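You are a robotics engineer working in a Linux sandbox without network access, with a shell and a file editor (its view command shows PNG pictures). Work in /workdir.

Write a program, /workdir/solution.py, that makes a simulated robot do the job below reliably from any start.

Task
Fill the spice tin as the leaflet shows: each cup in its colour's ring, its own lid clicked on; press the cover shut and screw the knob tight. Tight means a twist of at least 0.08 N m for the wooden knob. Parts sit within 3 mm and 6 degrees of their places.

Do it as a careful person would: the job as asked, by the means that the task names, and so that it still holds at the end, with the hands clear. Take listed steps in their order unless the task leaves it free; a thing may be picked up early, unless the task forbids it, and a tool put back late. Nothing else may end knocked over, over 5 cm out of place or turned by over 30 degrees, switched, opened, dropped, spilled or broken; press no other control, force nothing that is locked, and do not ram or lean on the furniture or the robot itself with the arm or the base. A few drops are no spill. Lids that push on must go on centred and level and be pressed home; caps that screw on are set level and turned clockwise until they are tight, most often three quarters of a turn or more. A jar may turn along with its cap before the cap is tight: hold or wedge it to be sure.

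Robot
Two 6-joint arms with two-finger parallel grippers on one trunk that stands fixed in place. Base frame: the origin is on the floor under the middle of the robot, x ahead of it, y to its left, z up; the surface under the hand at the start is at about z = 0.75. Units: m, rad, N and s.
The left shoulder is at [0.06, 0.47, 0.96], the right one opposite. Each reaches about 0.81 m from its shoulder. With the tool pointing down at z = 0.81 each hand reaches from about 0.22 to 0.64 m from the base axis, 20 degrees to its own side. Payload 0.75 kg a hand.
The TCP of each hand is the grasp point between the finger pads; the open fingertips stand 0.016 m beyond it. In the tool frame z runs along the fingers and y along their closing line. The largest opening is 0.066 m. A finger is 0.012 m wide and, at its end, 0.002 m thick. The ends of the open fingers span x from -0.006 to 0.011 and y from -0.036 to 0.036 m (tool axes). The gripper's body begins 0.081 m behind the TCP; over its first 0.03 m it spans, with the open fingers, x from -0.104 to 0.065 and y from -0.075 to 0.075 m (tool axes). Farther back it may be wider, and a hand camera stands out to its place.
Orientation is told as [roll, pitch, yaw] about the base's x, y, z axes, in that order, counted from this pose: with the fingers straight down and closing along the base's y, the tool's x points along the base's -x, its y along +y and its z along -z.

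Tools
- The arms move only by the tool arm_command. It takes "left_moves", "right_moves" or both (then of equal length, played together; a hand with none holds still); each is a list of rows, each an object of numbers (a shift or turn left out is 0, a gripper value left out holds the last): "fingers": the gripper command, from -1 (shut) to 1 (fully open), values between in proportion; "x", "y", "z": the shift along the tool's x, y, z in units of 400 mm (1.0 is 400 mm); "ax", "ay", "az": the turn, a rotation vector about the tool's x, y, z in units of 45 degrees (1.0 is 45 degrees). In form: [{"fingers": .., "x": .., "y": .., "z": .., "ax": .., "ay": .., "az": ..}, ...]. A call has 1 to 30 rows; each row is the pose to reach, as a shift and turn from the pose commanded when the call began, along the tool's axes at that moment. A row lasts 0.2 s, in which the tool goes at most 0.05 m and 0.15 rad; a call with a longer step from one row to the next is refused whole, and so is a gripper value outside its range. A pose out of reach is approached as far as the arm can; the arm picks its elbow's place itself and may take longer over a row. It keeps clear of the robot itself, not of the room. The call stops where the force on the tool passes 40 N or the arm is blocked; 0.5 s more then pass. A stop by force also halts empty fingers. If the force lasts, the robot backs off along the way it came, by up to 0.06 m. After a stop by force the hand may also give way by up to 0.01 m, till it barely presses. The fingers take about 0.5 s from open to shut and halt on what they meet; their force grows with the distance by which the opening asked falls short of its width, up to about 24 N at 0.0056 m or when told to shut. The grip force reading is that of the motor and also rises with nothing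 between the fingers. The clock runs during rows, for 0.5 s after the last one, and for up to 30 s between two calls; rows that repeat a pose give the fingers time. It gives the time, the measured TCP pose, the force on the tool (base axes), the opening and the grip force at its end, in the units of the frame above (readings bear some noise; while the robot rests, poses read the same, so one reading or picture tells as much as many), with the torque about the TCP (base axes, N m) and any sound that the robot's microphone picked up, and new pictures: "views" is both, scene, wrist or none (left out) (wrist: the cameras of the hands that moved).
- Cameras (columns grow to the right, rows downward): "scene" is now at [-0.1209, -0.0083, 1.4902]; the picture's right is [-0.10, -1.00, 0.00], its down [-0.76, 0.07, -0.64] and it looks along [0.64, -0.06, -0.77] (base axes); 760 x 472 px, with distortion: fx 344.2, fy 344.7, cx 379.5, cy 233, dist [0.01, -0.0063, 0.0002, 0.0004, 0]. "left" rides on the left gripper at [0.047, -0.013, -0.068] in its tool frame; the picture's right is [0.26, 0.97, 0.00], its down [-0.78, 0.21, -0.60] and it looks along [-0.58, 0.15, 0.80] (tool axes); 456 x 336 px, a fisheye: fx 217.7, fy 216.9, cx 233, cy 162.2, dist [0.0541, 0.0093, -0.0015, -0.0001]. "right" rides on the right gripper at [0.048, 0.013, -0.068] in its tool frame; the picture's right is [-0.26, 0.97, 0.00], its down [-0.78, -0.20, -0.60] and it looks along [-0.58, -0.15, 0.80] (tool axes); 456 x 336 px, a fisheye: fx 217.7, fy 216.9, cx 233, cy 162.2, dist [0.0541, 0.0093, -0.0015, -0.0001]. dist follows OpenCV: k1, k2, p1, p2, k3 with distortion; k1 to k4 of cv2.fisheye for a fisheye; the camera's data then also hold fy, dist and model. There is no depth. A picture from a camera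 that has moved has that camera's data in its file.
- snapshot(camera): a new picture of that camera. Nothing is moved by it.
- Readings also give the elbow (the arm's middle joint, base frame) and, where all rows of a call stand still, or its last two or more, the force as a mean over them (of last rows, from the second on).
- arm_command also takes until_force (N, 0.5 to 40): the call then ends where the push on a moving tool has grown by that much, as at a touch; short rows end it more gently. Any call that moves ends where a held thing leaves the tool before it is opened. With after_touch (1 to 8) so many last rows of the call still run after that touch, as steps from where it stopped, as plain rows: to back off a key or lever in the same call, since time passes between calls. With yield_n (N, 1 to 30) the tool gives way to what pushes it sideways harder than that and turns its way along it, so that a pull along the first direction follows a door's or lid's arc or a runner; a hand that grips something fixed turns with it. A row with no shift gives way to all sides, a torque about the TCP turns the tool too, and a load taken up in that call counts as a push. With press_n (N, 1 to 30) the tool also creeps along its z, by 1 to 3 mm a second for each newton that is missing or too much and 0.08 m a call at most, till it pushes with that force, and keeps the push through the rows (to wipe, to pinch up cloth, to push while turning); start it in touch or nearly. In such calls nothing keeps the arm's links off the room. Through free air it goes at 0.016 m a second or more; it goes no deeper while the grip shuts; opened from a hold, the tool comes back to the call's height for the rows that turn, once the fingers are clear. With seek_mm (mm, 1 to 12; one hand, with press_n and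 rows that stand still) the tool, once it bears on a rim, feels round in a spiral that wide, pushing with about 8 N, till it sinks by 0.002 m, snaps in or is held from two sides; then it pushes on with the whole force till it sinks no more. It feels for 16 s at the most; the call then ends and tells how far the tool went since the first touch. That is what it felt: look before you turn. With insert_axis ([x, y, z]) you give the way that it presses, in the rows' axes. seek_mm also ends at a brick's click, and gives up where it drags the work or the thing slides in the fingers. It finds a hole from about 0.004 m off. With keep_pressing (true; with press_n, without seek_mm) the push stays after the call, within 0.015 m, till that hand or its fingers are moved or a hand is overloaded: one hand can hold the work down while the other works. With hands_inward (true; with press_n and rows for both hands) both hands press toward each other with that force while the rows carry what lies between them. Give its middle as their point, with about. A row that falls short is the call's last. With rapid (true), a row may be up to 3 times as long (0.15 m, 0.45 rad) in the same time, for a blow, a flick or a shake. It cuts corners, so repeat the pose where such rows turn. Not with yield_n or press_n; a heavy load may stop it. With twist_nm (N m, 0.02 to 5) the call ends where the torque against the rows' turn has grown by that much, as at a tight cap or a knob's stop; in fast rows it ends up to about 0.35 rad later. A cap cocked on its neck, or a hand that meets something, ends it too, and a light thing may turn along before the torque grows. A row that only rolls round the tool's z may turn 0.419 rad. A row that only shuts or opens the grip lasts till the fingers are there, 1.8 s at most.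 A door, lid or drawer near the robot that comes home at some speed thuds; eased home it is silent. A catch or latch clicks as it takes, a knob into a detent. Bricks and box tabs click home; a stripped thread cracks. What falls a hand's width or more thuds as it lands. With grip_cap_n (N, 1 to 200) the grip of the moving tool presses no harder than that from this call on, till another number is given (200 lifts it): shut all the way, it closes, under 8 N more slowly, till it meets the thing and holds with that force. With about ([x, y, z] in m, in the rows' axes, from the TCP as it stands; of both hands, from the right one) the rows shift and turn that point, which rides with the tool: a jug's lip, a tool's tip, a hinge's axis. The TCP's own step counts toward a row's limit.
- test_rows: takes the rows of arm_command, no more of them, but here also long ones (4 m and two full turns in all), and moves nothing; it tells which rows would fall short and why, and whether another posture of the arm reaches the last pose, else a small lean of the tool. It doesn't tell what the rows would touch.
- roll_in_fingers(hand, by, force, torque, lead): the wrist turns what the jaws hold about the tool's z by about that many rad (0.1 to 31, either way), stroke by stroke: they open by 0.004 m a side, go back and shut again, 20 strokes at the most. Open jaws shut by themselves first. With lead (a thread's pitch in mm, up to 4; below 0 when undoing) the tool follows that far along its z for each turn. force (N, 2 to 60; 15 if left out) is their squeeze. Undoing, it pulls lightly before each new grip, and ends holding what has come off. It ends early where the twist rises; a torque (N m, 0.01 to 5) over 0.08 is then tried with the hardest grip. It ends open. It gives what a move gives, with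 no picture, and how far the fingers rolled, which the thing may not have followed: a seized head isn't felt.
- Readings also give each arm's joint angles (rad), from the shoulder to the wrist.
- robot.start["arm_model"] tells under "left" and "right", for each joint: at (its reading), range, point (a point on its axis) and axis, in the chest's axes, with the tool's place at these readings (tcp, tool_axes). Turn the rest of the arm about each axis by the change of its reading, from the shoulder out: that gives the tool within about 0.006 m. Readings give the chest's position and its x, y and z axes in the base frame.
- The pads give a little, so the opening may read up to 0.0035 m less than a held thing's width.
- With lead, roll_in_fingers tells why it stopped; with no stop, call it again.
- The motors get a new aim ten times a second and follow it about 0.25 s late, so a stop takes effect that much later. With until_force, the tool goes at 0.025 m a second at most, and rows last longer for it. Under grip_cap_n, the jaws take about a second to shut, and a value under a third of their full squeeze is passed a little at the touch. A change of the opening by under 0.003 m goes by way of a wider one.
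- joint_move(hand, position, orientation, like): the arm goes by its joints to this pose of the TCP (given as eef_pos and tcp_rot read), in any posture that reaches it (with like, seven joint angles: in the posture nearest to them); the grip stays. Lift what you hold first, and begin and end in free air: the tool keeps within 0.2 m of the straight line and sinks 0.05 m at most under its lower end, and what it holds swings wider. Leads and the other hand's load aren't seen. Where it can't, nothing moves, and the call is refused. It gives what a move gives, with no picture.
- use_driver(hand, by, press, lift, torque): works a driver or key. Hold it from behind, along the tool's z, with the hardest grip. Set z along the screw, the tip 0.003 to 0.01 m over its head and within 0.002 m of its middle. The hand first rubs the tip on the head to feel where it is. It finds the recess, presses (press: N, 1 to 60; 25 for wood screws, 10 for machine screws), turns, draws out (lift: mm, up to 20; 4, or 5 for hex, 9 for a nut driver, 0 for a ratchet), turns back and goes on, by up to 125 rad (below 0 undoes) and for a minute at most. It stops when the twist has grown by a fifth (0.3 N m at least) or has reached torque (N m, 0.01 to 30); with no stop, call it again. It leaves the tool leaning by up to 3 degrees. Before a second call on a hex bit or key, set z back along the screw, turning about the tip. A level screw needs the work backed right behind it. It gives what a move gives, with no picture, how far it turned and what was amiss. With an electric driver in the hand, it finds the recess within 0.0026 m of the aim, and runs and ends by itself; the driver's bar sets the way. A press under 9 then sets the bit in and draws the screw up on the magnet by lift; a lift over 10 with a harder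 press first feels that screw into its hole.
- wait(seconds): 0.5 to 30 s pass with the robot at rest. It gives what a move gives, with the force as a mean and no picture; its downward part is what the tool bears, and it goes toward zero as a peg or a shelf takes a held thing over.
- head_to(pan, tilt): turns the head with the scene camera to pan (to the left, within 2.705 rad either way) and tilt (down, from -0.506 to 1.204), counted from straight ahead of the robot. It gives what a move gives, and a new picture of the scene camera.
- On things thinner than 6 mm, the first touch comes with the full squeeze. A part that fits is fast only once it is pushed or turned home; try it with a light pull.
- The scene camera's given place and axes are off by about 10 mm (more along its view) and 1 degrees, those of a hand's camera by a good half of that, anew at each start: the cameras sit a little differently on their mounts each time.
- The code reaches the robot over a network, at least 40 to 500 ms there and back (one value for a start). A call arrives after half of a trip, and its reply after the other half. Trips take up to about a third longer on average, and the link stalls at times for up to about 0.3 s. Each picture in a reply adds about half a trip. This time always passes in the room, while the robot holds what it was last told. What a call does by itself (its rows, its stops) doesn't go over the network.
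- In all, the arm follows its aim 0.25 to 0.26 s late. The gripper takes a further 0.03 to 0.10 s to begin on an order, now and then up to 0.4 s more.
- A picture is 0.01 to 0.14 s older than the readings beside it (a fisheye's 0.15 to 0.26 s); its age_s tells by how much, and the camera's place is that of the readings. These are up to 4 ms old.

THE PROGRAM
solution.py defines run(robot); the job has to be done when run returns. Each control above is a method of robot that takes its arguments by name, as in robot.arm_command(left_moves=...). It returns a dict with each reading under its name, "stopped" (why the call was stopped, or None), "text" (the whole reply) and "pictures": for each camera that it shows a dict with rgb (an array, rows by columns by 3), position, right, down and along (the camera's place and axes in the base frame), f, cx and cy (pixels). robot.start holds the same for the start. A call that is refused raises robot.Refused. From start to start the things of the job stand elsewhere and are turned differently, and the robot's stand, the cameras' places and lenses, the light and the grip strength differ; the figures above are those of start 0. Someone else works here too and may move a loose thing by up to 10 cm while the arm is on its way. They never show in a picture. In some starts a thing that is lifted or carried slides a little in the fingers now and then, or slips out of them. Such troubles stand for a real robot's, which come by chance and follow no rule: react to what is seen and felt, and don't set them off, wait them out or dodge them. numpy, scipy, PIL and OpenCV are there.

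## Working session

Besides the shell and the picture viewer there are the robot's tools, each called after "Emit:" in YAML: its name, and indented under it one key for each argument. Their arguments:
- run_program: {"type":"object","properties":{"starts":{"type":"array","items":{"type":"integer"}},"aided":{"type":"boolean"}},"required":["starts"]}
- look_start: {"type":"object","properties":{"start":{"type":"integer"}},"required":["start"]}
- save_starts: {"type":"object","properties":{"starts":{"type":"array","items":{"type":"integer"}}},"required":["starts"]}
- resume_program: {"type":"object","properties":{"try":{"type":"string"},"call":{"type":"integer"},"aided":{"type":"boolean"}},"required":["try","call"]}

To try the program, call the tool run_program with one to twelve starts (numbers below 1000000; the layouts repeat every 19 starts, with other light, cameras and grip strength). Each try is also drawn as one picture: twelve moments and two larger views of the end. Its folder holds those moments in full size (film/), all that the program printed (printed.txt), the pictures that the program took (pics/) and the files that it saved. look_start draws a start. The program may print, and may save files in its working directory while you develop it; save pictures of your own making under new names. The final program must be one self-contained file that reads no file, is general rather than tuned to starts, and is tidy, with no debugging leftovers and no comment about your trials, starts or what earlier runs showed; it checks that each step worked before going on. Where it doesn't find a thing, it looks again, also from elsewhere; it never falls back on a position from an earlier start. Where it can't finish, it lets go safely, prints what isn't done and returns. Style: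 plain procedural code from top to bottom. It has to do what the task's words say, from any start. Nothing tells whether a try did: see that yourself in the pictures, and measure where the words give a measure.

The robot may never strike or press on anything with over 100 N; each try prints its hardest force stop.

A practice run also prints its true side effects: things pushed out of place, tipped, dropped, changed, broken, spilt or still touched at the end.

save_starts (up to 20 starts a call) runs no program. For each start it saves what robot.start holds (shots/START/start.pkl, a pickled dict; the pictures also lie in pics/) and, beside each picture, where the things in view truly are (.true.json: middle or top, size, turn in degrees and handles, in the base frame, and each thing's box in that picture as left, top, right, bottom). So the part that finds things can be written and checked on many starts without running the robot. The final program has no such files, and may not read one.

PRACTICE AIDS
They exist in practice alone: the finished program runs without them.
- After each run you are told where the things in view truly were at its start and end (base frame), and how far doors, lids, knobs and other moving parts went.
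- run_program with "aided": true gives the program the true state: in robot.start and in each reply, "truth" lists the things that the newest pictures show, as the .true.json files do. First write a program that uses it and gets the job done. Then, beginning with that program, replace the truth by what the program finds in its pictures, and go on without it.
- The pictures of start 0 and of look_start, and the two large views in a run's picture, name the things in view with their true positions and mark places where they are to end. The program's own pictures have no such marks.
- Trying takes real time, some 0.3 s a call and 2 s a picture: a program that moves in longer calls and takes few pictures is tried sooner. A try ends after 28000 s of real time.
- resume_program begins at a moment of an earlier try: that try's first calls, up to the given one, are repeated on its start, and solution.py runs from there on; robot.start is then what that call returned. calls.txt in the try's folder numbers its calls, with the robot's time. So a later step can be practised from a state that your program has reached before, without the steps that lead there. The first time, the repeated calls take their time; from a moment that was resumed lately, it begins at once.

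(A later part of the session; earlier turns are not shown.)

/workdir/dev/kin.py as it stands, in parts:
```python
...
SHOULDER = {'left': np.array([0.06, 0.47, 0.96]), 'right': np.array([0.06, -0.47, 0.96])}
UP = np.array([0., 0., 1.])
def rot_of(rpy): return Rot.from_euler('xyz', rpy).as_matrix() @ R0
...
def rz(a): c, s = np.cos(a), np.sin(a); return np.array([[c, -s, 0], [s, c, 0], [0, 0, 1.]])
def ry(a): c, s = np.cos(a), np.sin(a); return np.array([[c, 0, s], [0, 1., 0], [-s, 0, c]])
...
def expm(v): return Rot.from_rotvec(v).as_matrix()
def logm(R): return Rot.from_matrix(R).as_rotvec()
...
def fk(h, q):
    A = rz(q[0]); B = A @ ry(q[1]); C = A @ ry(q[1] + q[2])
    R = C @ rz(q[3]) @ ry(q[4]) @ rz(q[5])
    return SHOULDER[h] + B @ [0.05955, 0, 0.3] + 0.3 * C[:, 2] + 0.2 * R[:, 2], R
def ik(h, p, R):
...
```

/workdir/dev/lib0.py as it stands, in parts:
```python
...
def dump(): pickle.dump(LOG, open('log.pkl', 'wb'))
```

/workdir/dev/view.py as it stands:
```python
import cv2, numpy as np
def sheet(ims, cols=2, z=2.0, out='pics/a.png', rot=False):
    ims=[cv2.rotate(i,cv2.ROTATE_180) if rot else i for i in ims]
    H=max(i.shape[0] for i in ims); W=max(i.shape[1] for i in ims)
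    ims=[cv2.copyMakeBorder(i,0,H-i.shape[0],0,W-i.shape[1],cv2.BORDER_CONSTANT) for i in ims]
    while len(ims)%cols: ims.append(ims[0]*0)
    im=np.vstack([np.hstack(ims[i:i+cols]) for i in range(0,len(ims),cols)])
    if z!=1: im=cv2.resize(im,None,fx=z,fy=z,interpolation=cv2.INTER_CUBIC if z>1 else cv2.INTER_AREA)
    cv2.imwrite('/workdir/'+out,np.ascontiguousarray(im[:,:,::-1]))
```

View /workdir/pics/a.png

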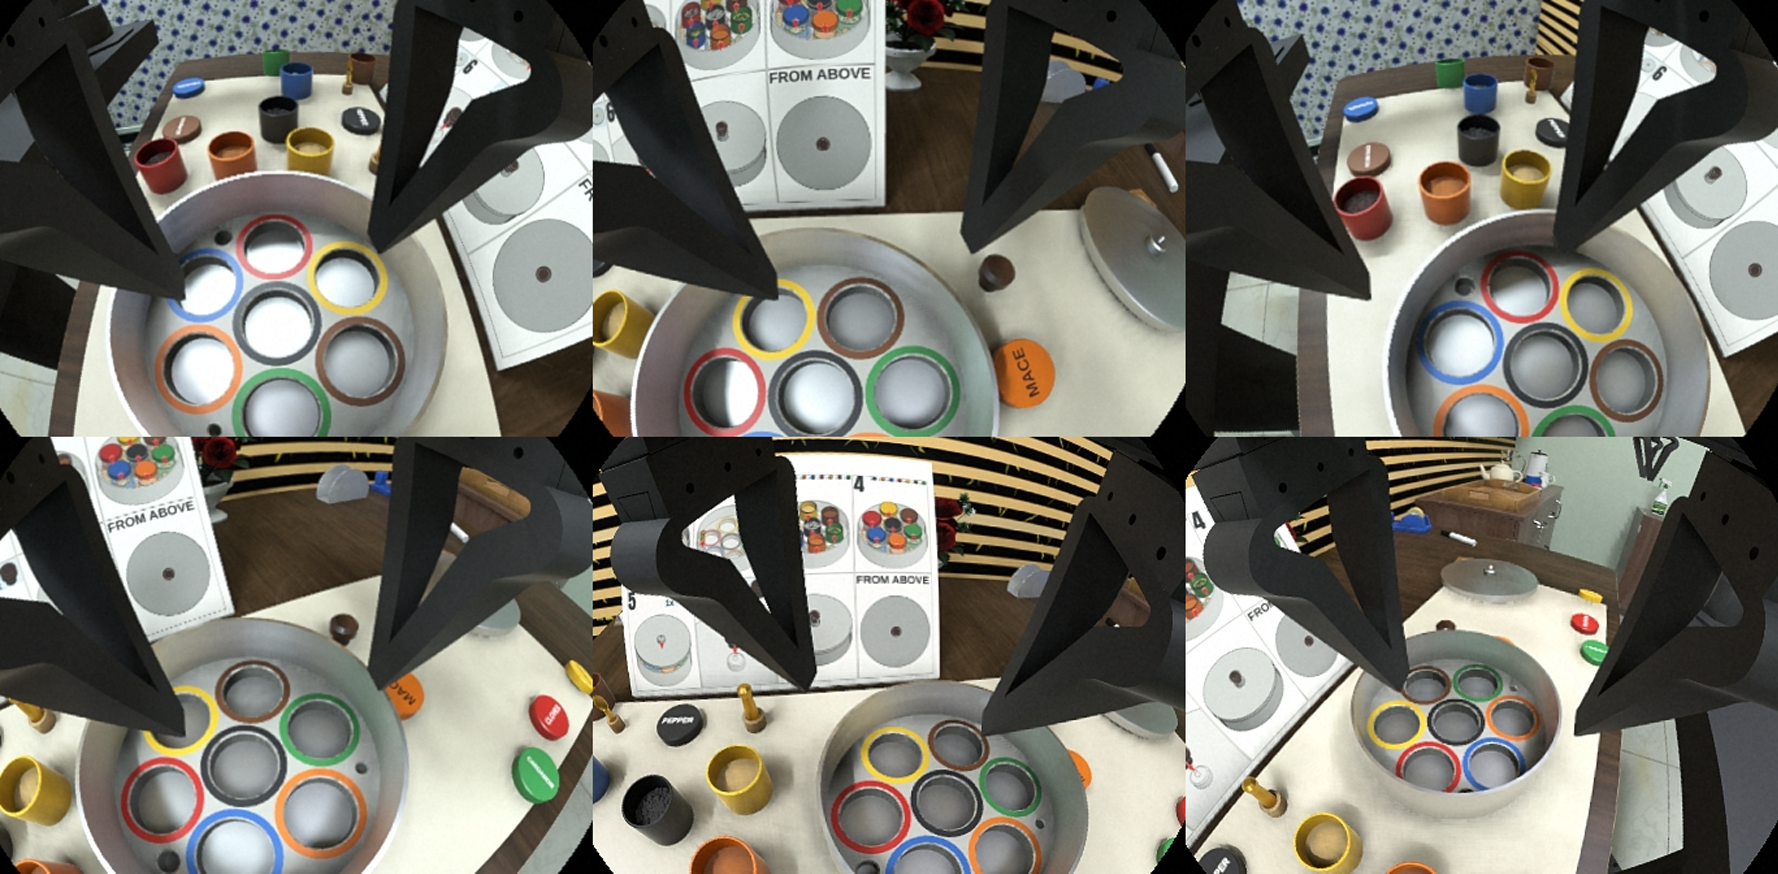

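```bash
cd /workdir; cat > dev/cam.py <<'E'
class View:
    """A picture with its camera: R holds right, down, along as columns, p is its place."""
    def __init__(s, pic):
        s.rgb = pic['rgb']; s.pic = pic
        U, _, Vt = np.linalg.svd(np.column_stack([pic['right'], pic['down'], pic['along']]))
        s.R = U @ Vt; s.p = np.array(pic['position'], float)
        s.f = np.array([pic['f'], pic['fy']]); s.c = np.array([pic['cx'], pic['cy']]); s.k = np.array(pic['dist'])
        s.fish = pic['model'] == 'fisheye'
        s.img = s.rgb.astype(np.float32)
    def pix(s, X):
        r = np.hypot(X[..., 0], X[..., 1]) + 1e-12; k = s.k
        if s.fish:
            t = np.minimum(np.arctan2(r, X[..., 2]), 1.5); t2 = t * t
            return X[..., :2] * (t * (1 + t2 * (k[0] + t2 * (k[1] + t2 * (k[2] + t2 * k[3])))) / r)[..., None] * s.f + s.c
        x, y = X[..., 0] / X[..., 2], X[..., 1] / X[..., 2]; r2 = np.minimum(x * x + y * y, 4)
        g = 1 + r2 * (k[0] + r2 * (k[1] + r2 * k[4]))
        return np.stack([x * g + 2 * k[2] * x * y + k[3] * (r2 + 2 * x * x), y * g + k[2] * (r2 + 2 * y * y) + 2 * k[3] * x * y], -1) * s.f + s.c
    def project(s, P): return s.pix((P - s.p) @ s.R)
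    def ray(s, uv):
        d = (np.asarray(uv, float) - s.c) / s.f; k = s.k
        if s.fish:
            rd = np.linalg.norm(d, axis=-1) + 1e-12; t = rd.copy()
            for _ in range(12):
                t2 = t * t; t = rd / (1 + t2 * (k[0] + t2 * (k[1] + t2 * (k[2] + t2 * k[3]))))
            return np.concatenate([d * (np.sin(t) / rd)[..., None], np.cos(t)[..., None]], -1)
        X = np.concatenate([d, np.ones(d.shape[:-1] + (1,))], -1)
        for _ in range(8): X[..., :2] += d - (s.pix(X) - s.c) / s.f
        return X / np.linalg.norm(X, axis=-1, keepdims=True)
    def onplane(s, uv, z):
        d = s.ray(uv) @ s.R.T
        return s.p + d * ((z - s.p[2]) / d[..., 2])[..., None]
    def sample(s, uv, img=None):
        img = s.img if img is None else img
        sh = uv.shape[:-1]; u = uv.reshape(-1, 2).astype(np.float32); n = len(u)
        u = np.concatenate([u, np.zeros((-n % 1000, 2), np.float32)]).reshape(-1, 1000, 2)
        o = cv2.remap(img, u, None, cv2.INTER_LINEAR, borderMode=cv2.BORDER_CONSTANT)
        return o.reshape((-1,) + img.shape[2:])[:n].reshape(sh + img.shape[2:])
    def top(s, c, half, res):
        g = np.arange(half, -half - 1e-9, -res); X, Y = np.meshgrid(g, g, indexing='ij')
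        return s.sample(s.project(np.stack([X, Y, 0 * X], -1) + c))
E
cat > dev/base.py <<'E'
import sys; sys.path.insert(0,'/workdir/dev')
exec(open('/workdir/dev/kin.py').read()); exec(open('/workdir/dev/cam.py').read())
from view import *
from scipy.optimize import least_squares
E
python3 -c "
exec(open('dev/base.py').read())
L=pickle.load(open('runs/003_start0/log.pkl','rb'))
V=[View(list(r['pictures'].values())[0]) for t,r,c in L if t=='tin']
ims=[V[i].top(np.array([0.45,-0.06,0.778]),0.14,0.0005).astype(np.uint8) for i in (5,6,10,12,23,27)]
for im in ims: cv2.drawMarker(im,(280,280),(255,0,255))
sheet(ims,3,1)
"
```

```text
(no output)
```

View /workdir/pics/a.png

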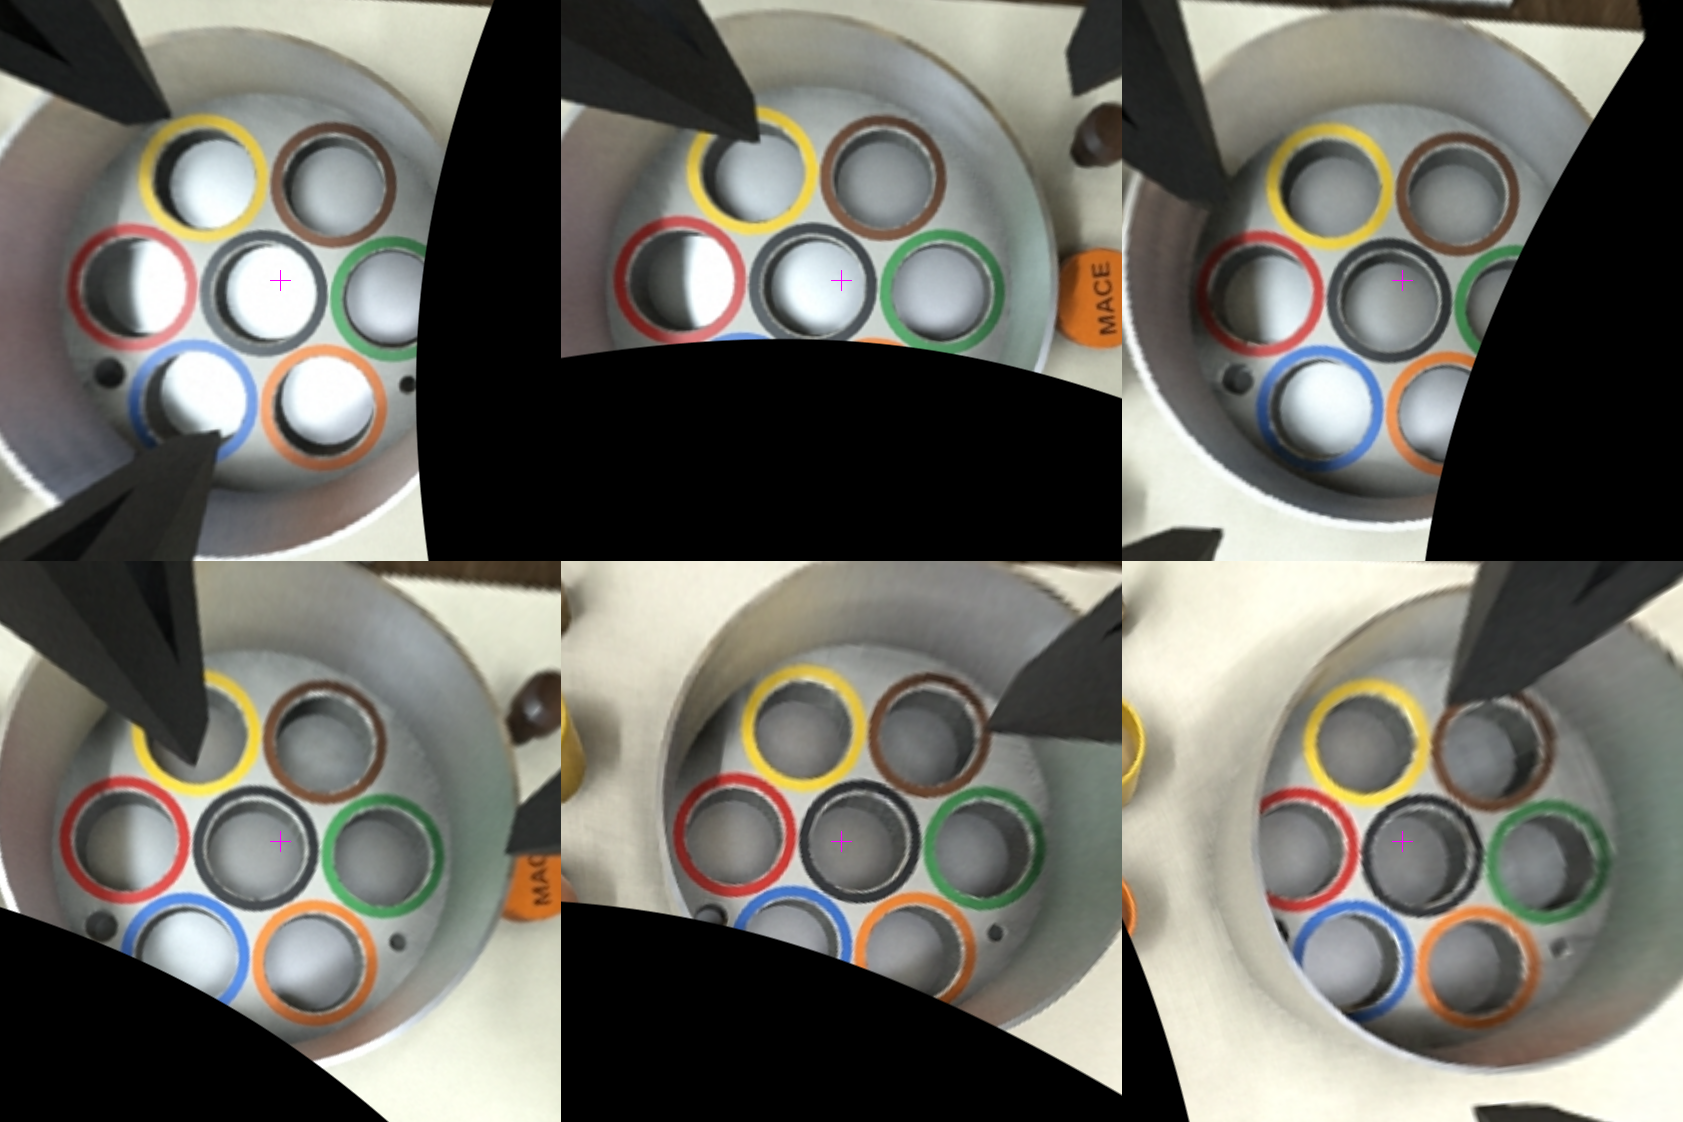

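```bash
cd /workdir; python3 -c "
exec(open('dev/base.py').read())
L=pickle.load(open('runs/003_start0/log.pkl','rb'))
V=[View(list(r['pictures'].values())[0]) for t,r,c in L if t=='fing']
ims=[]
for i in (4,1,3):
    im=(255*(V[i].img/255)**0.55).astype(np.uint8)
    ims.append(im)
s=pickle.load(open('shots/0/start.pkl','rb'))
ims.append((255*(s['pictures']['left']['rgb']/255)**0.55).astype(np.uint8))
sheet(ims,2,2)
"
```

```text
(no output)
```

View /workdir/pics/a.png

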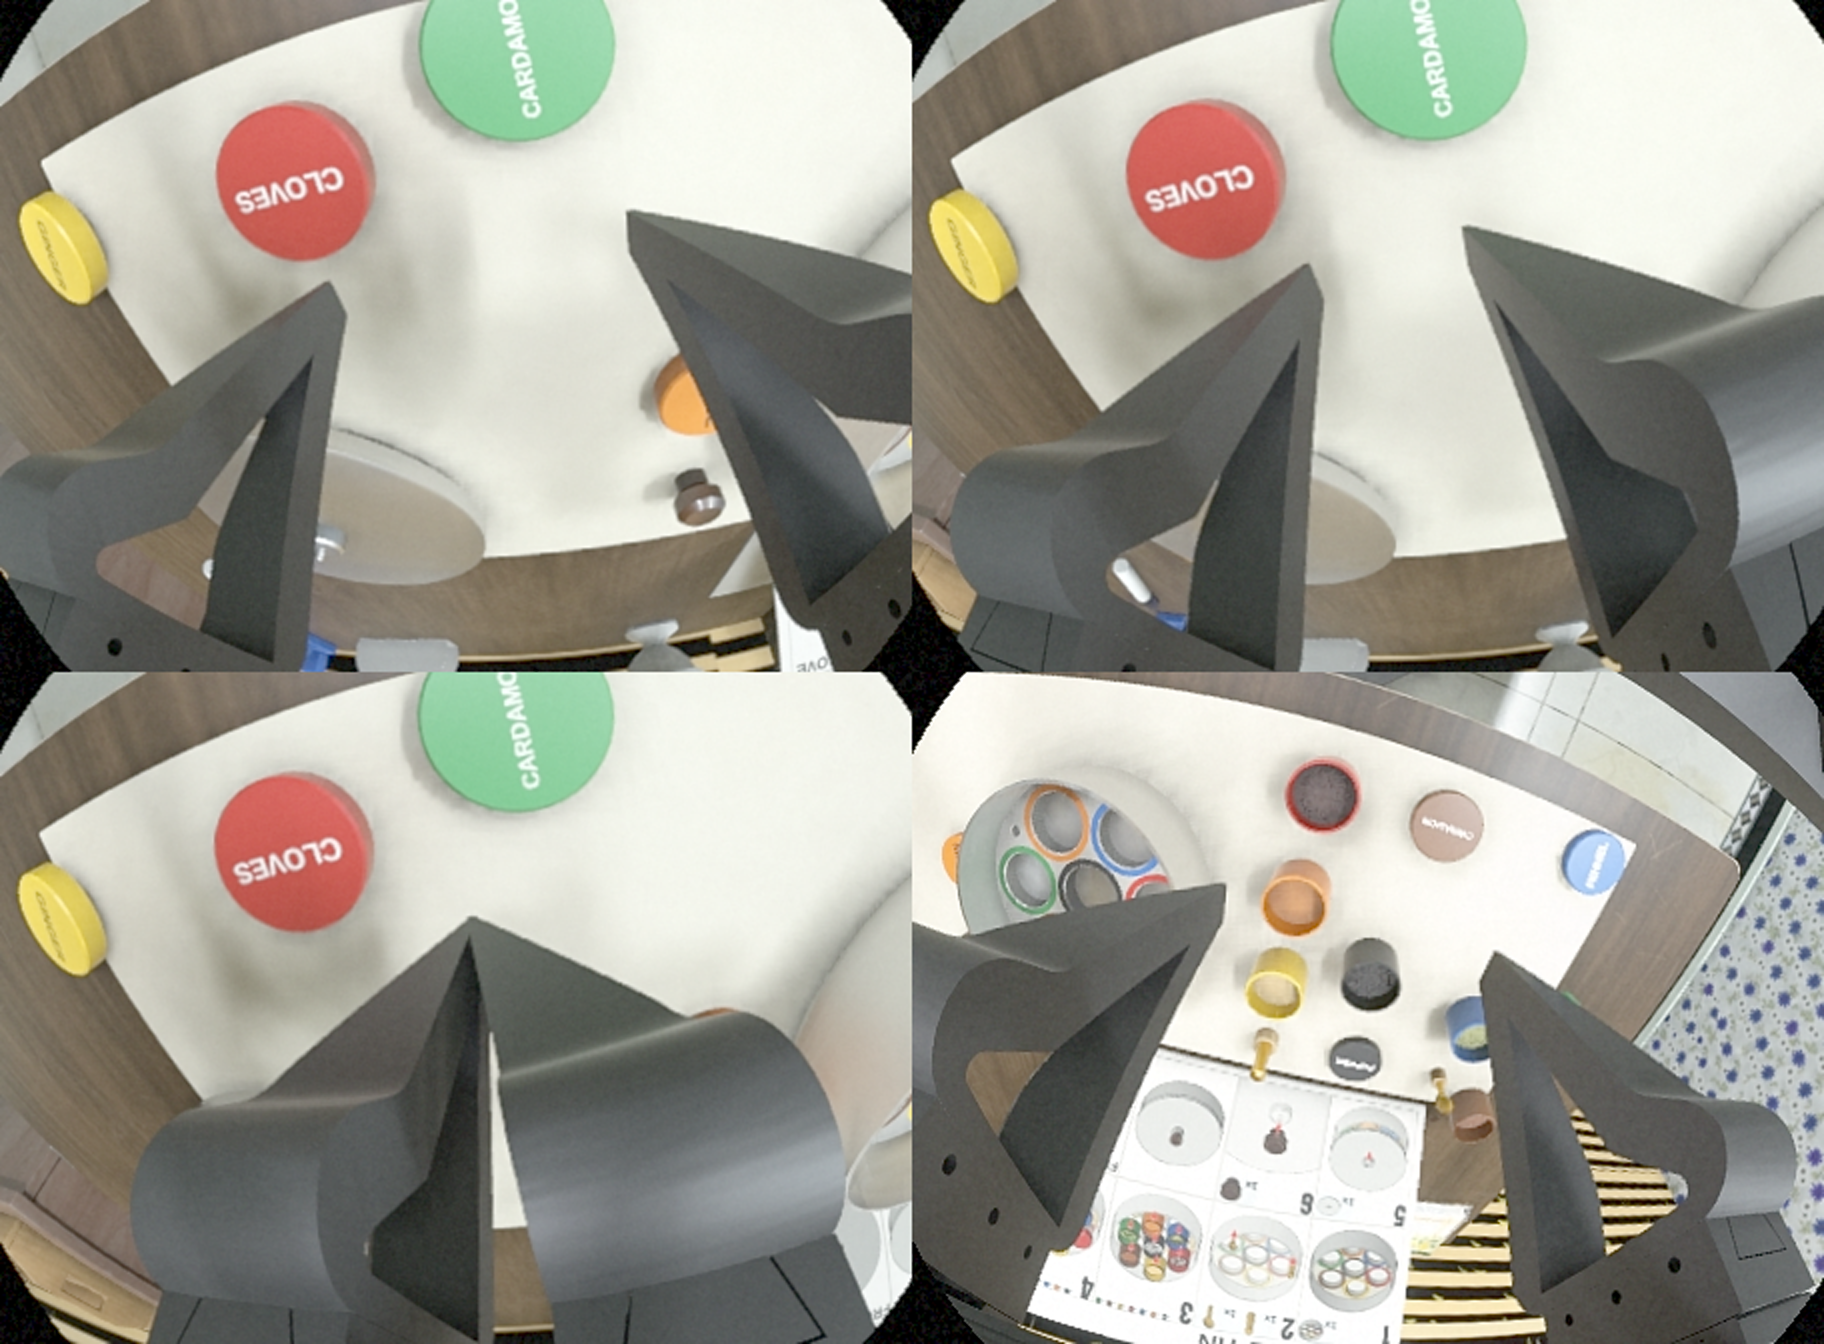

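```bash
cd /workdir; cat > dev/fit.py <<'E'
from scipy.ndimage import gaussian_filter1d
RINGANG = dict(red=90, yellow=30, brown=-30, green=-90, orange=-150, blue=150)
HUE = dict(red=358, orange=24, yellow=48, green=135, blue=215, brown=18)
def ring_xy(c, pitch=0.065):
    if c == 'black': return np.zeros(3)
    a = np.radians(RINGANG[c]); return pitch * np.array([np.cos(a), np.sin(a), 0])
def circ(n): a = np.arange(n) * 2 * np.pi / n; return np.stack([np.cos(a), np.sin(a), 0 * a], -1)
def likeness(rgb, c):
    hsv = cv2.cvtColor(np.ascontiguousarray(rgb, np.float32).reshape(1, -1, 3) / 255, cv2.COLOR_RGB2HSV).reshape(rgb.shape)
    d = (hsv[..., 0] - HUE[c] + 180) % 360 - 180
    return np.exp(-(d / (25 if c in ('green', 'blue') else 12)) ** 2) * np.clip(hsv[..., 1] / 0.5, 0, 1) * (hsv[..., 2] > 0.15)
def normals(v, P, T):
    u = v.project(P); t = v.project(P + 1e-4 * T) - u
    t /= np.linalg.norm(t, axis=-1, keepdims=True) + 1e-12
    return u, np.stack([t[:, 1], -t[:, 0]], -1)
def profiles(v, u, n, w, step=0.5):
    s = np.arange(-w - 2, w + 2 + 1e-6, step); t = np.stack([-n[:, 1], n[:, 0]], -1)
    g = u[:, None] + s[None, :, None] * n[:, None]
    return s, sum(v.sample(g + k * t[:, None]) for k in (-1, 0, 1)) / 3
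def peak(s, g, w):
    g = g * (np.abs(s) <= w); i = np.clip(g.argmax(1), 1, len(s) - 2); k = np.arange(len(g))
    a, b, c = g[k, i - 1], g[k, i], g[k, i + 1]
    return s[i] + (s[1] - s[0]) * np.clip(0.5 * (a - c) / np.minimum(a - 2 * b + c, -1e-9), -1, 1), b * (a > 0) * (c > 0)
def inside(v, u, m=6):
    H, W = v.rgb.shape[:2]
    ok = (u[:, 0] > m) & (u[:, 0] < W - m) & (u[:, 1] > m) & (u[:, 1] < H - m)
    return ok & (np.linalg.norm(u - v.c, axis=-1) < 232) if v.fish else ok
def coarse_tin(v, c0):
    res = 0.001; top = v.top(c0, 0.14, res); best = None
    for yaw in np.radians(np.arange(-9, 10, 3)):
        tot = 0
        for c in HUE:
            K = np.zeros((201, 201), np.float32); x = rz(yaw) @ ring_xy(c)
            cv2.circle(K, (int(round(100 - x[1] / res)), int(round(100 - x[0] / res))), 29, 1, 6)
            tot = tot + cv2.matchTemplate(likeness(top, c).astype(np.float32), K / K.sum(), cv2.TM_CCORR)
        i, j = np.unravel_index(tot.argmax(), tot.shape)
        if best is None or tot[i, j] > best[0]: best = (tot[i, j], yaw, c0 + [(40 - i) * res, (40 - j) * res, 0])
    return best
E
cat > dev/ba1.py <<'E'
exec(open('/workdir/dev/base.py').read()); exec(open('/workdir/dev/fit.py').read())
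L=pickle.load(open(sys.argv[1],'rb'))
E=[(list(r['pictures'])[0],r) for t,r,c in L if t=='tin']
V=[View(r['pictures'][h]) for h,r in E]
T0=np.array([0.45,-0.05,0.778])
def ringobs(v,w,ro,ri):
    out=[]
    C=circ(72); Tn=np.cross(UP,C)
    for c in HUE:
        for which,r in ((0,ro),(1,ri)):
            P=T0+ring_xy(c)+r*C
            u,n=normals(v,P,Tn); n*=np.sign(((v.project(P+1e-4*C)-u)*n).sum(1))[:,None]
            s,pr=profiles(v,u,n,w)
            ch=pr.max(-1)-pr.min(-1)
            g=gaussian_filter1d(ch,1.5,axis=1,order=1)*(-1 if which==0 else 1)*likeness(pr,c)**0.3
            d,b=peak(s,g,w)
            ok=inside(v,u)&(b>0.4*np.percentile(b,75))&(b>1.5)
            out+= [(ring_xy(c),C[k],which,u[k]+d[k]*n[k],n[k]) for k in np.where(ok)[0]]
    return [np.array(x) for x in zip(*out)]
res=[]
for i,v in enumerate(V):
    R0_,p0_=v.R.copy(),v.p.copy()
    sc,yaw,c=coarse_tin(v,T0)
    v.R=rz(-yaw)@v.R; v.p=T0+rz(-yaw)@(v.p-c)
    ro,ri=0.0315,0.026
    for w in (5,3,2,2):
        cen,C,wh,u,n=ringobs(v,w,ro,ri)
        def f(x):
            P=T0+cen+C*np.where(wh==0,x[6],x[7])[:,None]
            return ((v.pix((P-v.p-x[:3])@(expm(x[3:6])@v.R))-u)*n).sum(1)
        o=least_squares(f,[0,0,0,0,0,0,ro,ri],loss='cauchy',f_scale=0.5,x_scale=[.001]*3+[.01]*3+[.001]*2)
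        x=o.x; v.p=v.p+x[:3]; v.R=expm(x[3:6])@v.R; ro,ri=x[6:]
    h,r=E[i]; tp=np.array(r[h+'_eef_pos']); dR=v.R@R0_.T
    print(i,h[0],'%.2f n=%d mad=%.2f'%(sc,len(u),np.median(abs(o.fun))),'r %.2f %.2f'%(ro*1e3,ri*1e3),'dcam',((v.p-p0_)*1e3).round(1),'rot',np.degrees(logm(dR)).round(1),'dtcp',((v.p+dR@(tp-p0_)-tp)*1e3).round(1))
    res.append((h,r,v.R,v.p,R0_,p0_,len(u)))
pickle.dump(res,open('/workdir/dev/ba1.pkl','wb'))
E
python3 dev/ba1.py runs/003_start0/log.pkl
```

```text
0 r 4.05 n=771 mad=0.12 r 31.28 26.60 dcam [5.9 5.  3.1] rot [-2.  -0.8  2.4] dtcp [5.6 4.3 2.6]
1 r 3.47 n=752 mad=0.13 r 31.30 26.54 dcam [ 4.1  1.2 -0.1] rot [-2.8 -1.5  2.7] dtcp [4.3 2.6 0.8]
2 r 4.00 n=782 mad=0.13 r 31.26 26.53 dcam [4.  2.6 2.3] rot [-2.  -0.8  2.5] dtcp [4.3 2.3 2.4]
3 r 2.02 n=429 mad=0.17 r 31.19 26.68 dcam [3.4 4.5 0.9] rot [-2.9 -1.2  2.2] dtcp [4.2 4.3 1.8]
4 r 3.69 n=819 mad=0.13 r 31.28 26.53 dcam [6.5 4.4 3.6] rot [-2.  -0.4  2.4] dtcp [5.8 3.6 2.9]
5 r 3.67 n=772 mad=0.13 r 31.33 26.64 dcam [8.6 7.5 2.9] rot [-1.7 -0.2  2.6] dtcp [6.6 5.7 1.5]
6 r 2.67 n=507 mad=0.13 r 31.29 26.72 dcam [2.  4.3 1.2] rot [-2.5 -0.7  2.4] dtcp [3.1 3.5 2.1]
7 r 2.79 n=725 mad=0.18 r 31.35 26.53 dcam [ 7.5  6.7 -0.5] rot [-1.3 -0.5  3.2] dtcp [ 3.8  6.2 -2.1]
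8 r 4.10 n=819 mad=0.11 r 31.28 26.54 dcam [3.  3.8 1.8] rot [-2.1 -0.8  2.2] dtcp [3.9 3.2 2.4]
9 r 3.17 n=662 mad=0.15 r 31.35 26.65 dcam [7.9 6.7 0.7] rot [-1.5 -0.5  3.2] dtcp [ 4.6  5.6 -1.1]
10 r 3.37 n=607 mad=0.15 r 31.34 26.68 dcam [8.2 7.5 3.3] rot [-1.8 -0.4  2.5] dtcp [6.7 5.9 1.9]
11 r 3.42 n=686 mad=0.12 r 31.31 26.68 dcam [4.  2.6 0.9] rot [-2.4 -0.9  2.8] dtcp [4.  2.8 1. ]
12 r 3.73 n=762 mad=0.12 r 31.32 26.63 dcam [-0.2  4.1 -0.2] rot [-2.7 -0.8  2.7] dtcp [2.  3.1 1.7]
13 r 3.14 n=648 mad=0.15 r 31.33 26.67 dcam [6.8 4.2 1.4] rot [-2.  -0.8  2.7] dtcp [5.5 4.  0.3]
14 r 4.02 n=777 mad=0.12 r 31.28 26.54 dcam [2.  2.6 1.3] rot [-2.2 -0.9  2.6] dtcp [3.1 2.2 2.1]
15 r 3.77 n=818 mad=0.14 r 31.29 26.61 dcam [7.9 5.  3.6] rot [-1.9 -0.4  2.6] dtcp [6.4 4.1 2.3]
16 r 3.93 n=739 mad=0.15 r 31.33 26.66 dcam [4.  3.2 1.5] rot [-2.1 -0.8  2.6] dtcp [4.4 2.9 1.7]
17 r 4.12 n=779 mad=0.12 r 31.28 26.62 dcam [1.8 2.3 0.4] rot [-2.6 -1.1  2.6] dtcp [3.1 2.3 1.7]
18 r 3.33 n=658 mad=0.14 r 31.30 26.69 dcam [0.5 3.8 0.3] rot [-2.6 -0.8  2.7] dtcp [2.4 2.9 1.8]
19 r 3.74 n=757 mad=0.14 r 31.30 26.53 dcam [5.4 1.6 0.4] rot [-2.3 -1.3  2.9] dtcp [ 4.2  2.8 -0.1]
20 r 3.53 n=651 mad=0.15 r 31.33 26.66 dcam [8.3 7.4 3.4] rot [-1.8 -0.4  2.5] dtcp [6.8 5.7 2. ]
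21 r 2.89 n=610 mad=0.13 r 31.27 26.66 dcam [3.5 4.  2. ] rot [-2.3 -1.   2.3] dtcp [3.9 3.5 2.2]
22 l 3.12 n=643 mad=0.11 r 31.35 26.54 dcam [ 2.8 20.1 11. ] rot [0.3 1.  2.8] dtcp [ 3.5 22.1 10.3]
23 l 3.23 n=690 mad=0.11 r 31.38 26.56 dcam [-2.5 19.6  9.5] rot [-0.3  1.3  3. ] dtcp [-2.8 22.6  8.1]
24 l 2.79 n=650 mad=0.12 r 31.44 26.53 dcam [-0.6 18.3 12.2] rot [0.4 0.9 2.9] dtcp [-1.4 21.2 11.4]
25 l 3.22 n=711 mad=0.15 r 31.58 26.05 dcam [-0.1 23.9  8.8] rot [-0.4  1.9  3.3] dtcp [ 2.  25.9  7.8]
26 l 3.02 n=668 mad=0.11 r 31.42 26.52 dcam [ 6.3 19.7 10.5] rot [0.1 1.1 2.9] dtcp [ 7.4 19.8 10.4]
27 l 3.38 n=714 mad=0.14 r 31.45 26.32 dcam [ 3.4 22.6 10.3] rot [0.  1.5 2.8] dtcp [ 4.8 23.5  9.8]
28 l 2.96 n=673 mad=0.11 r 31.43 26.53 dcam [-0.9 17.5 12.8] rot [0.5 1.1 2.8] dtcp [-2.3 20.4 11.9]
29 l 3.41 n=663 mad=0.14 r 31.50 26.08 dcam [-4.9 21.4  9. ] rot [-0.5  1.6  3.1] dtcp [-4.4 24.9  7.3]
30 l 3.15 n=684 mad=0.13 r 31.40 26.54 dcam [ 0.2 19.4 11.9] rot [0.4 0.9 2.9] dtcp [ 0.1 22.1 11.1]
31 l 2.90 n=643 mad=0.16 r 31.47 26.08 dcam [ 3.1 24.7  8.7] rot [-0.4  2.1  2.6] dtcp [ 4.8 25.4  8.3]
32 l 3.03 n=680 mad=0.11 r 31.41 26.53 dcam [-0.9 17.9 12.3] rot [0.3 1.1 2.7] dtcp [-2.1 20.5 11.4]
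33 l 3.04 n=680 mad=0.12 r 31.43 26.53 dcam [ 2.9 21.7  9.8] rot [0.  1.5 3. ] dtcp [ 4.2 23.2  9.1]
34 l 2.97 n=648 mad=0.11 r 31.39 26.51 dcam [ 5.3 20.  11. ] rot [0.2 1.1 2.8] dtcp [ 6.3 20.8 10.6]
35 l 3.21 n=732 mad=0.13 r 31.43 26.56 dcam [ 2.2 22.4  8.9] rot [-0.1  1.7  2.8] dtcp [ 3.4 24.1  8. ]
36 l 2.98 n=670 mad=0.11 r 31.43 26.54 dcam [-1.3 17.5 12. ] rot [0.5 1.1 2.8] dtcp [-2.7 20.5 11.1]
37 l 3.63 n=674 mad=0.14 r 31.41 26.40 dcam [-3.4 20.7  7. ] rot [-0.5  1.8  3.1] dtcp [-2.6 24.   5.2]
```

```bash
cd /workdir; cat > dev/ba2.py <<'E'
exec(open('/workdir/dev/base.py').read()); exec(open('/workdir/dev/fit.py').read())
res=pickle.load(open('/workdir/dev/ba1.pkl','rb'))
def torques(h,q):
    A = rz(q[0]); B = A @ ry(q[1]); C = A @ ry(q[1] + q[2]); D=C@rz(q[3]); R=D@ry(q[4])
    E=B@[0.05955,0,0.3]; W=E+0.3*C[:,2]
    ms=[(0.8,E*0.6),(0.7,E+0.16*C[:,2]),(0.9,W+0.09*R[:,2])]
    t=np.zeros(6)
    for j,(o,a,k) in enumerate([(0*E,UP,0),(0*E,A[:,1],0),(E,A[:,1],1),(W,C[:,2],2),(W,D[:,1],2),(W,R[:,2],2)]):
        t[j]=sum(np.cross(c-o,[0,0,-9.81*m])@a for m,c in ms[k:])
    return t
for hand in ('right','left'):
    D=[]
    for h,r,Rv,pv,R0_,p0_,n in res:
        if h!=hand or n<500: continue
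        p=np.array(r[h+'_eef_pos']); R=rot_of(r[h+'_tcp_rot']); q=ik(h,p,R)
        D.append((q,R.T@R0_,R.T@(p0_-p),Rv,pv))
    print(hand,'mount',np.mean([d[2] for d in D],0),np.std([d[2] for d in D],0),'\n',np.mean([d[1] for d in D],0))
    Rm=np.mean([d[1] for d in D],0); pm=np.mean([d[2] for d in D],0)
    for name,use in (('base+cam',[0,1,3,4]),('joint+cam+tin',[2,3,4,0]),('base+joint+cam',[0,1,2,3,4]),('all',[0,1,2,3,4,5])):
        sig=np.concatenate([np.full(k,s if i in use else 1e-7) for i,(k,s) in enumerate([(3,.03),(3,.05),(6,.03),(3,.005),(3,.01),(6,.01)])])
        if name.startswith('joint'): sig[5]=.05
        def f(z,full=False):
            x=z*sig; out=[]
            for q,_,_,Rv,pv in D:
                p,R=fk(hand,q+x[6:12]+x[18:24]*torques(hand,q)); B=expm(x[3:6])
                p=SHOULDER[hand]+x[:3]+B@(p-SHOULDER[hand]); R=B@R
                pc=p+R@(pm+x[12:15]); Rc=R@expm(x[15:18])@Rm
                T=np.array([0.45,-0.05,0.778])
                out.append(np.concatenate([(pc+Rc@Rv.T@(T-pv)-T)/0.0005,logm(Rc@Rv.T)/0.003]))
            return np.array(out) if full else np.concatenate([np.ravel(out),z])
        o=least_squares(f,np.zeros(24)); e=f(o.x,True); x=o.x*sig*1000
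        print(name,'rms mm',(e[:,:3].std(0)*.5).round(2),'deg',np.degrees(e[:,3:].std(0)*.003).round(2))
        print('    base',x[:3].round(1),x[3:6].round(1),'joint',x[6:12].round(1),'cam',x[12:15].round(1),x[15:18].round(1),'sag',x[18:].round(1))
E
python3 dev/ba2.py
```

```text
right mount [ 0.0476  0.013  -0.0677] [0.0003 0.0002 0.0002] 
 [[-0.2553 -0.7761 -0.5766]
 [ 0.9669 -0.2057 -0.1512]
 [-0.0013 -0.5961  0.8029]]
base+cam rms mm [1.66 1.06 1.77] deg [0.11 0.2  0.32]
    base [10.2  0.7 17.3] [-40.6  -1.2  18.9] joint [ 0.  0.  0. -0.  0.  0.] cam [ 2.  -4.4  0.9] [  4.4 -12.7 -27.7] sag [ 0. -0.  0. -0.  0.  0.]
joint+cam+tin rms mm [0.49 0.3  0.4 ] deg [0.09 0.12 0.06]
    base [ 6.3 10.2  1.5] [-0.   0.   7.9] joint [  2.8   1.7   4.9 -29.9  21.3 -30.5] cam [ 1.4 -3.6 -2.1] [  2.9 -11.4  -2.6] sag [ 0. -0. -0.  0. -0.  0.]
base+joint+cam rms mm [0.38 0.24 0.39] deg [0.11 0.1  0.07]
    base [ 7.  10.5  2.6] [-13.9  10.6   8.2] joint [  2.9 -17.1   7.3 -28.5  21.6 -30.2] cam [ 1.7 -3.6 -0.9] [  2.7 -12.7  -2.6] sag [-0. -0. -0. -0. -0.  0.]
all rms mm [0.35 0.23 0.39] deg [0.09 0.09 0.06]
    base [ 6.7 10.5  0.5] [-16.8  13.6   7.9] joint [  2.8 -18.4  18.7 -29.2  22.6 -30.5] cam [ 1.6 -3.7 -2.8] [  2.3 -12.1  -2.6] sag [ -0.   -0.3  -3.5 -10.7  -5.5   0. ]
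left mount [ 0.0476 -0.0135 -0.0675] [0.0006 0.0002 0.0002] 
 [[ 0.257  -0.7763 -0.5756]
 [ 0.9664  0.2064  0.1531]
 [-0.     -0.5956  0.8033]]
base+cam rms mm [0.66 0.92 1.29] deg [0.14 0.07 0.21]
    base [-3.6 10.5  9.6] [ 5.  23.8 11.4] joint [-0.  0.  0. -0.  0. -0.] cam [  5.2   3.2 -11.3] [ -4.  -5. -40.] sag [-0.  0.  0.  0.  0.  0.]
joint+cam+tin rms mm [0.59 0.71 0.55] deg [0.07 0.08 0.15]
    base [ 1.1 12.9  5. ] [ 0.  -0.   5.1] joint [  1.8   8.    2.7 -15.3   5.  -38.9] cam [  5.2   4.5 -11.1] [-3.6 -2.1 -5.5] sag [ 0.  0. -0.  0. -0.  0.]
base+joint+cam rms mm [0.57 0.72 0.53] deg [0.08 0.07 0.14]
    base [ 1.4 12.7  5.2] [10.9  6.3  5.1] joint [  1.9  -4.9   3.  -16.4   6.2 -38.8] cam [  5.3   4.6 -10.8] [-3.1 -3.3 -5.5] sag [ 0.  0. -0.  0. -0.  0.]
all rms mm [0.56 0.7  0.49] deg [0.09 0.07 0.14]
    base [ 2.  12.2  4.3] [14.7  9.4  4.8] joint [  1.7 -19.2   0.3 -16.2   6.4 -39.2] cam [  5.4   4.6 -10.6] [-3.2 -3.2 -5.5] sag [ 0.   0.6  1.8 -3.1 -2.7  0. ]
```

```bash
cd /workdir; cat > dev/fing.py <<'E'
exec(open('/workdir/dev/base.py').read()); exec(open('/workdir/dev/fit.py').read())
L=pickle.load(open('runs/003_start0/log.pkl','rb'))
MR={'right':np.array([[-0.2553,-0.7761,-0.5766],[0.9669,-0.2057,-0.1512],[-0.0013,-0.5961,0.8029]])}
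MR['right']=Rot.from_matrix(MR['right']).as_matrix()
MR['left']=np.diag([1,-1,1])@MR['right']@np.diag([-1,1,1])
MP={'right':np.array([0.0476,0.0132,-0.0676]),'left':np.array([0.0476,-0.0132,-0.0676])}
acc={'left':[],'right':[]}
for st in range(19):
    s=pickle.load(open(f'shots/{st}/start.pkl','rb'))
    for h in acc:
        v=View(s['pictures'][h]); R=rot_of(s[h+'_tcp_rot']); acc[h].append(np.r_[R.T@(v.p-s[h+'_eef_pos']),logm(MR[h].T@R.T@v.R)])
for h in acc: print(h,np.mean(acc[h],0)*1e3,np.std(acc[h],0)*1e3)
V=[(View(r['pictures']['right']),r['right_finger_gap']) for t,r,c in L if t=='fing']
v=V[4][0]; v.R=expm([.003,-.012,-.003])@MR['right']; v.p=MP['right']+[0.0014,-0.0036,-0.002]
def tri(obs):
    o=least_squares(lambda X:np.concatenate([v.project(np.array([X[0],s*(g/2+X[1]),X[2]]))-np.array(u)/2+.25 for s,g,u in obs]),[0,0,0.])
    return o.x*1e3,o.fun.round(1)
print('N',tri([(-1,.066,(330,283)),(1,.066,(628,211)),(-1,.033,(397,264)),(1,.033,(552,226))]))
print('F',tri([(-1,.066,(346,314)),(1,.066,(629,250)),(-1,.033,(411,298)),(1,.033,(555,262))]))
print('hole apex',tri([(-1,.066,(314,353)),(1,.066,(670,280)),(-1,.033,(388,340)),(1,.033,(584,302))]))
print('hole base',tri([(-1,.066,(274,660)),(1,.066,(809,604)),(-1,.033,(362,668)),(1,.033,(701,636))]))
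print('crease inner',tri([(-1,.033,(258,440)),(1,.033,(690,360)),(1,.066,(834,322)),(-1,0,(398,420))]))
print('crease outer',tri([(-1,.066,(100,440)),(-1,.033,(188,412)),(1,.033,(830,308)),(1,0,(690,344)),(-1,0,(262,420))]))
def onface(s,g,u,dy=0):
    d=v.R@v.ray(np.array(u)/2-.25); t=(s*(g/2+dy)-v.p[1])/d[1]; return ((v.p+t*d)*1e3).round(1)
print('back edge',[onface(-1,.066,u) for u in [(346,314),(330,430),(318,530),(305,640)]])
print('front inner',[onface(-1,.066,u) for u in [(330,283),(250,360),(190,440),(100,470),(60,500),(48,540),(60,580)]])
E
python3 dev/fing.py
```

```text
left [ 47.3771 -12.9976 -67.257   -0.6791   1.737   -0.0207] [0.8144 1.0727 0.1995 1.309  1.1851 1.0184]
right [ 47.5968  12.4202 -67.4759  -0.4607  -1.0633  -0.6006] [0.5793 0.4299 0.3148 0.9267 0.9374 1.1105]
N (array([ 7.1222,  1.3235, 15.3633]), array([-0.2, -1.2, -0.9,  0.8, -1.1, -0.1,  0.2,  0.8]))
F (array([-1.4206,  0.5674, 13.9426]), array([-0.3, -1. , -0.8,  0.2, -0.8, -0.4,  0.5,  1.5]))
hole apex (array([ 0.1256,  3.324 , -2.8675]), array([ 0.1,  1.1, -1.6,  0.9, -1.3,  0.2,  0. , -1.5]))
hole base (array([-19.6721,   8.7246, -58.7114]), array([-0.1,  0.4, -1.1, -0.3, -0.8,  0.4,  0.1, -0.2]))
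crease inner (array([ 19.3159,   6.087 , -42.0246]), array([-2.3, -1. , -3.5,  1.4, -2.7,  2.4, -5.2, -0.3]))
crease outer (array([ 16.3837,  26.2026, -35.939 ]), array([ 4.6, -1. , -7.6,  9. , -6.6, -0.1,  0.8, -3.3, -1.4, -1. ]))
back edge [array([ -1.2, -33. ,  12.6]), array([ -8.2, -33. , -17. ]), array([-12.2, -33. , -36.8]), array([-14.8, -33. , -55.6])]
front inner [array([  7.9, -33. ,  12.5]), array([ 16.9, -33. , -23.5]), array([ 19.6, -33. , -41.4]), array([ 27.8, -33. , -52.1]), array([ 29.9, -33. , -57.1]), array([ 29. , -33. , -60.8]), array([ 26.1, -33. , -63.3])]
```

```bash
cd /workdir; cat > dev/geo.py <<'E'
exec(open('/workdir/dev/base.py').read()); exec(open('/workdir/dev/fit.py').read())
res=pickle.load(open('/workdir/dev/ba1.pkl','rb'))
V=[]
for h,r,Rv,pv,R0_,p0_,n in res:
    if n<500: continue
    v=View(r['pictures'][h]); v.R=Rv; v.p=pv-[0.45,-0.05,0.778]; v.h=h; V.append(v)
def mvcircle(c,r,ws=(5,3,2,1.5),sel=None,fixxy=False,n=60,thr=3):
    x=np.r_[c,r].astype(float); C=circ(n)
    for w in ws:
        obs=[]
        for v in V:
            P=x[:3]+x[3]*C; u,nn=normals(v,P,np.cross(UP,C)); s,pr=profiles(v,u,nn,w)
            g=np.linalg.norm(gaussian_filter1d(pr,1.2,axis=1,order=1),axis=-1); d,b=peak(s,g,w)
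            ok=inside(v,u)&(b>thr)&(pr.max(-1).max(-1)>70)
            if sel: ok&=sel(v,P,C)
            obs.append((v,C[ok],(u+d[:,None]*nn)[ok],nn[ok]))
        f=lambda x:np.concatenate([((v.project(x[:3]+x[3]*C_)-u)*nn).sum(1) for v,C_,u,nn in obs]+[x[:2]*(1e5 if fixxy else 0)])
        o=least_squares(f,x,loss='cauchy',f_scale=0.4,x_scale=.001); x=o.x
    return (x*1e3).round(2),len(o.fun),np.median(abs(o.fun)).round(2)
far=lambda v,P,C:((P-v.p)*C).sum(1)>0.02
near=lambda v,P,C:((P-v.p)*C).sum(1)<-0.01
if __name__=='__main__':
    print('pestle hole',mvcircle([-0.042,0.074,0],0.007,n=20))
    print('spoon hole',mvcircle([-0.042,-0.074,0],0.004,n=20))
    print('center hole',mvcircle([0,0,0],0.025,ws=(1.5,1)))
    print('center hole bottom',mvcircle([0,0,-0.012],0.025,sel=far))
    for z in (0.035,0.042,0.05): print('rim',mvcircle([0,0,z],0.104,ws=(8,5,3,2,2),sel=far,n=120))
    print('plate edge',mvcircle([0,0,0],0.1,sel=far,n=120,thr=1))
    for nm,t in (('yellow',(0.49,0.11)),('orange',(0.41,.11)),('red',(.33,.11)),('black',(.46,.182)),('blue',(.49,.29))):
        print(nm,np.array(t)-[.45,-.06],mvcircle([t[0]-.45,t[1]+.06,0.022],0.024,sel=far))
    for nm,t in (('orange',(0.451,-0.211)),('green',(0.304,-.283)),('brown',(.33,.2))):
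        print(nm,np.array(t)-[.45,-.06],mvcircle([t[0]-.45,t[1]+.06,-0.008],0.027,sel=far))
    ims=[]
    for i in (5,9,11,24): ims.append(V[i].top(np.zeros(3),0.11,0.00025).astype(np.uint8))
    sheet(ims[:2],2,1)
E
python3 dev/geo.py
```

```text
pestle hole (array([-43.4 ,  74.51,  -0.87,   7.73]), 532, np.float64(0.24))
spoon hole (array([-43.43, -74.49,  -0.91,   4.22]), 494, np.float64(0.17))
center hole (array([-0.45, -1.25,  0.05, 25.43]), 1428, np.float64(0.26))
center hole bottom (array([ 0.69, -1.22, -0.28, 25.68]), 974, np.float64(0.29))
rim (array([  1.34,  -1.16,  46.46, 101.83]), 2360, np.float64(0.31))
rim (array([  1.34,  -1.16,  46.46, 101.83]), 2359, np.float64(0.31))
rim (array([  1.34,  -1.16,  46.46, 101.83]), 2359, np.float64(0.31))
plate edge (array([ -0.02,   0.15,  -0.49, 100.49]), 2091, np.float64(0.15))
yellow [0.04 0.17] (array([ 40.89, 172.89,  21.6 ,  22.07]), 636, np.float64(0.15))
orange [-0.04  0.17] (array([-40.69, 173.03,  21.44,  22.28]), 612, np.float64(0.11))
red [-0.12  0.17] (array([-122.26,  173.99,   20.47,   22.22]), 339, np.float64(0.19))
black [0.01  0.242] (array([ 10.68, 247.16,  19.85,  23.96]), 508, np.float64(0.22))
blue [0.04 0.35] (array([ 41.96, 360.09,  19.96,  20.87]), 398, np.float64(0.26))
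orange [ 0.001 -0.151] (array([   1.19, -153.3 ,   -9.93,   27.04]), 554, np.float64(0.11))
green [-0.146 -0.223] (array([-147.91, -225.08,   -8.51,   26.68]), 204, np.float64(0.11))
brown [-0.12  0.26] (array([-122.24,  265.3 ,  -10.53,   27.15]), 293, np.float64(0.14))
```

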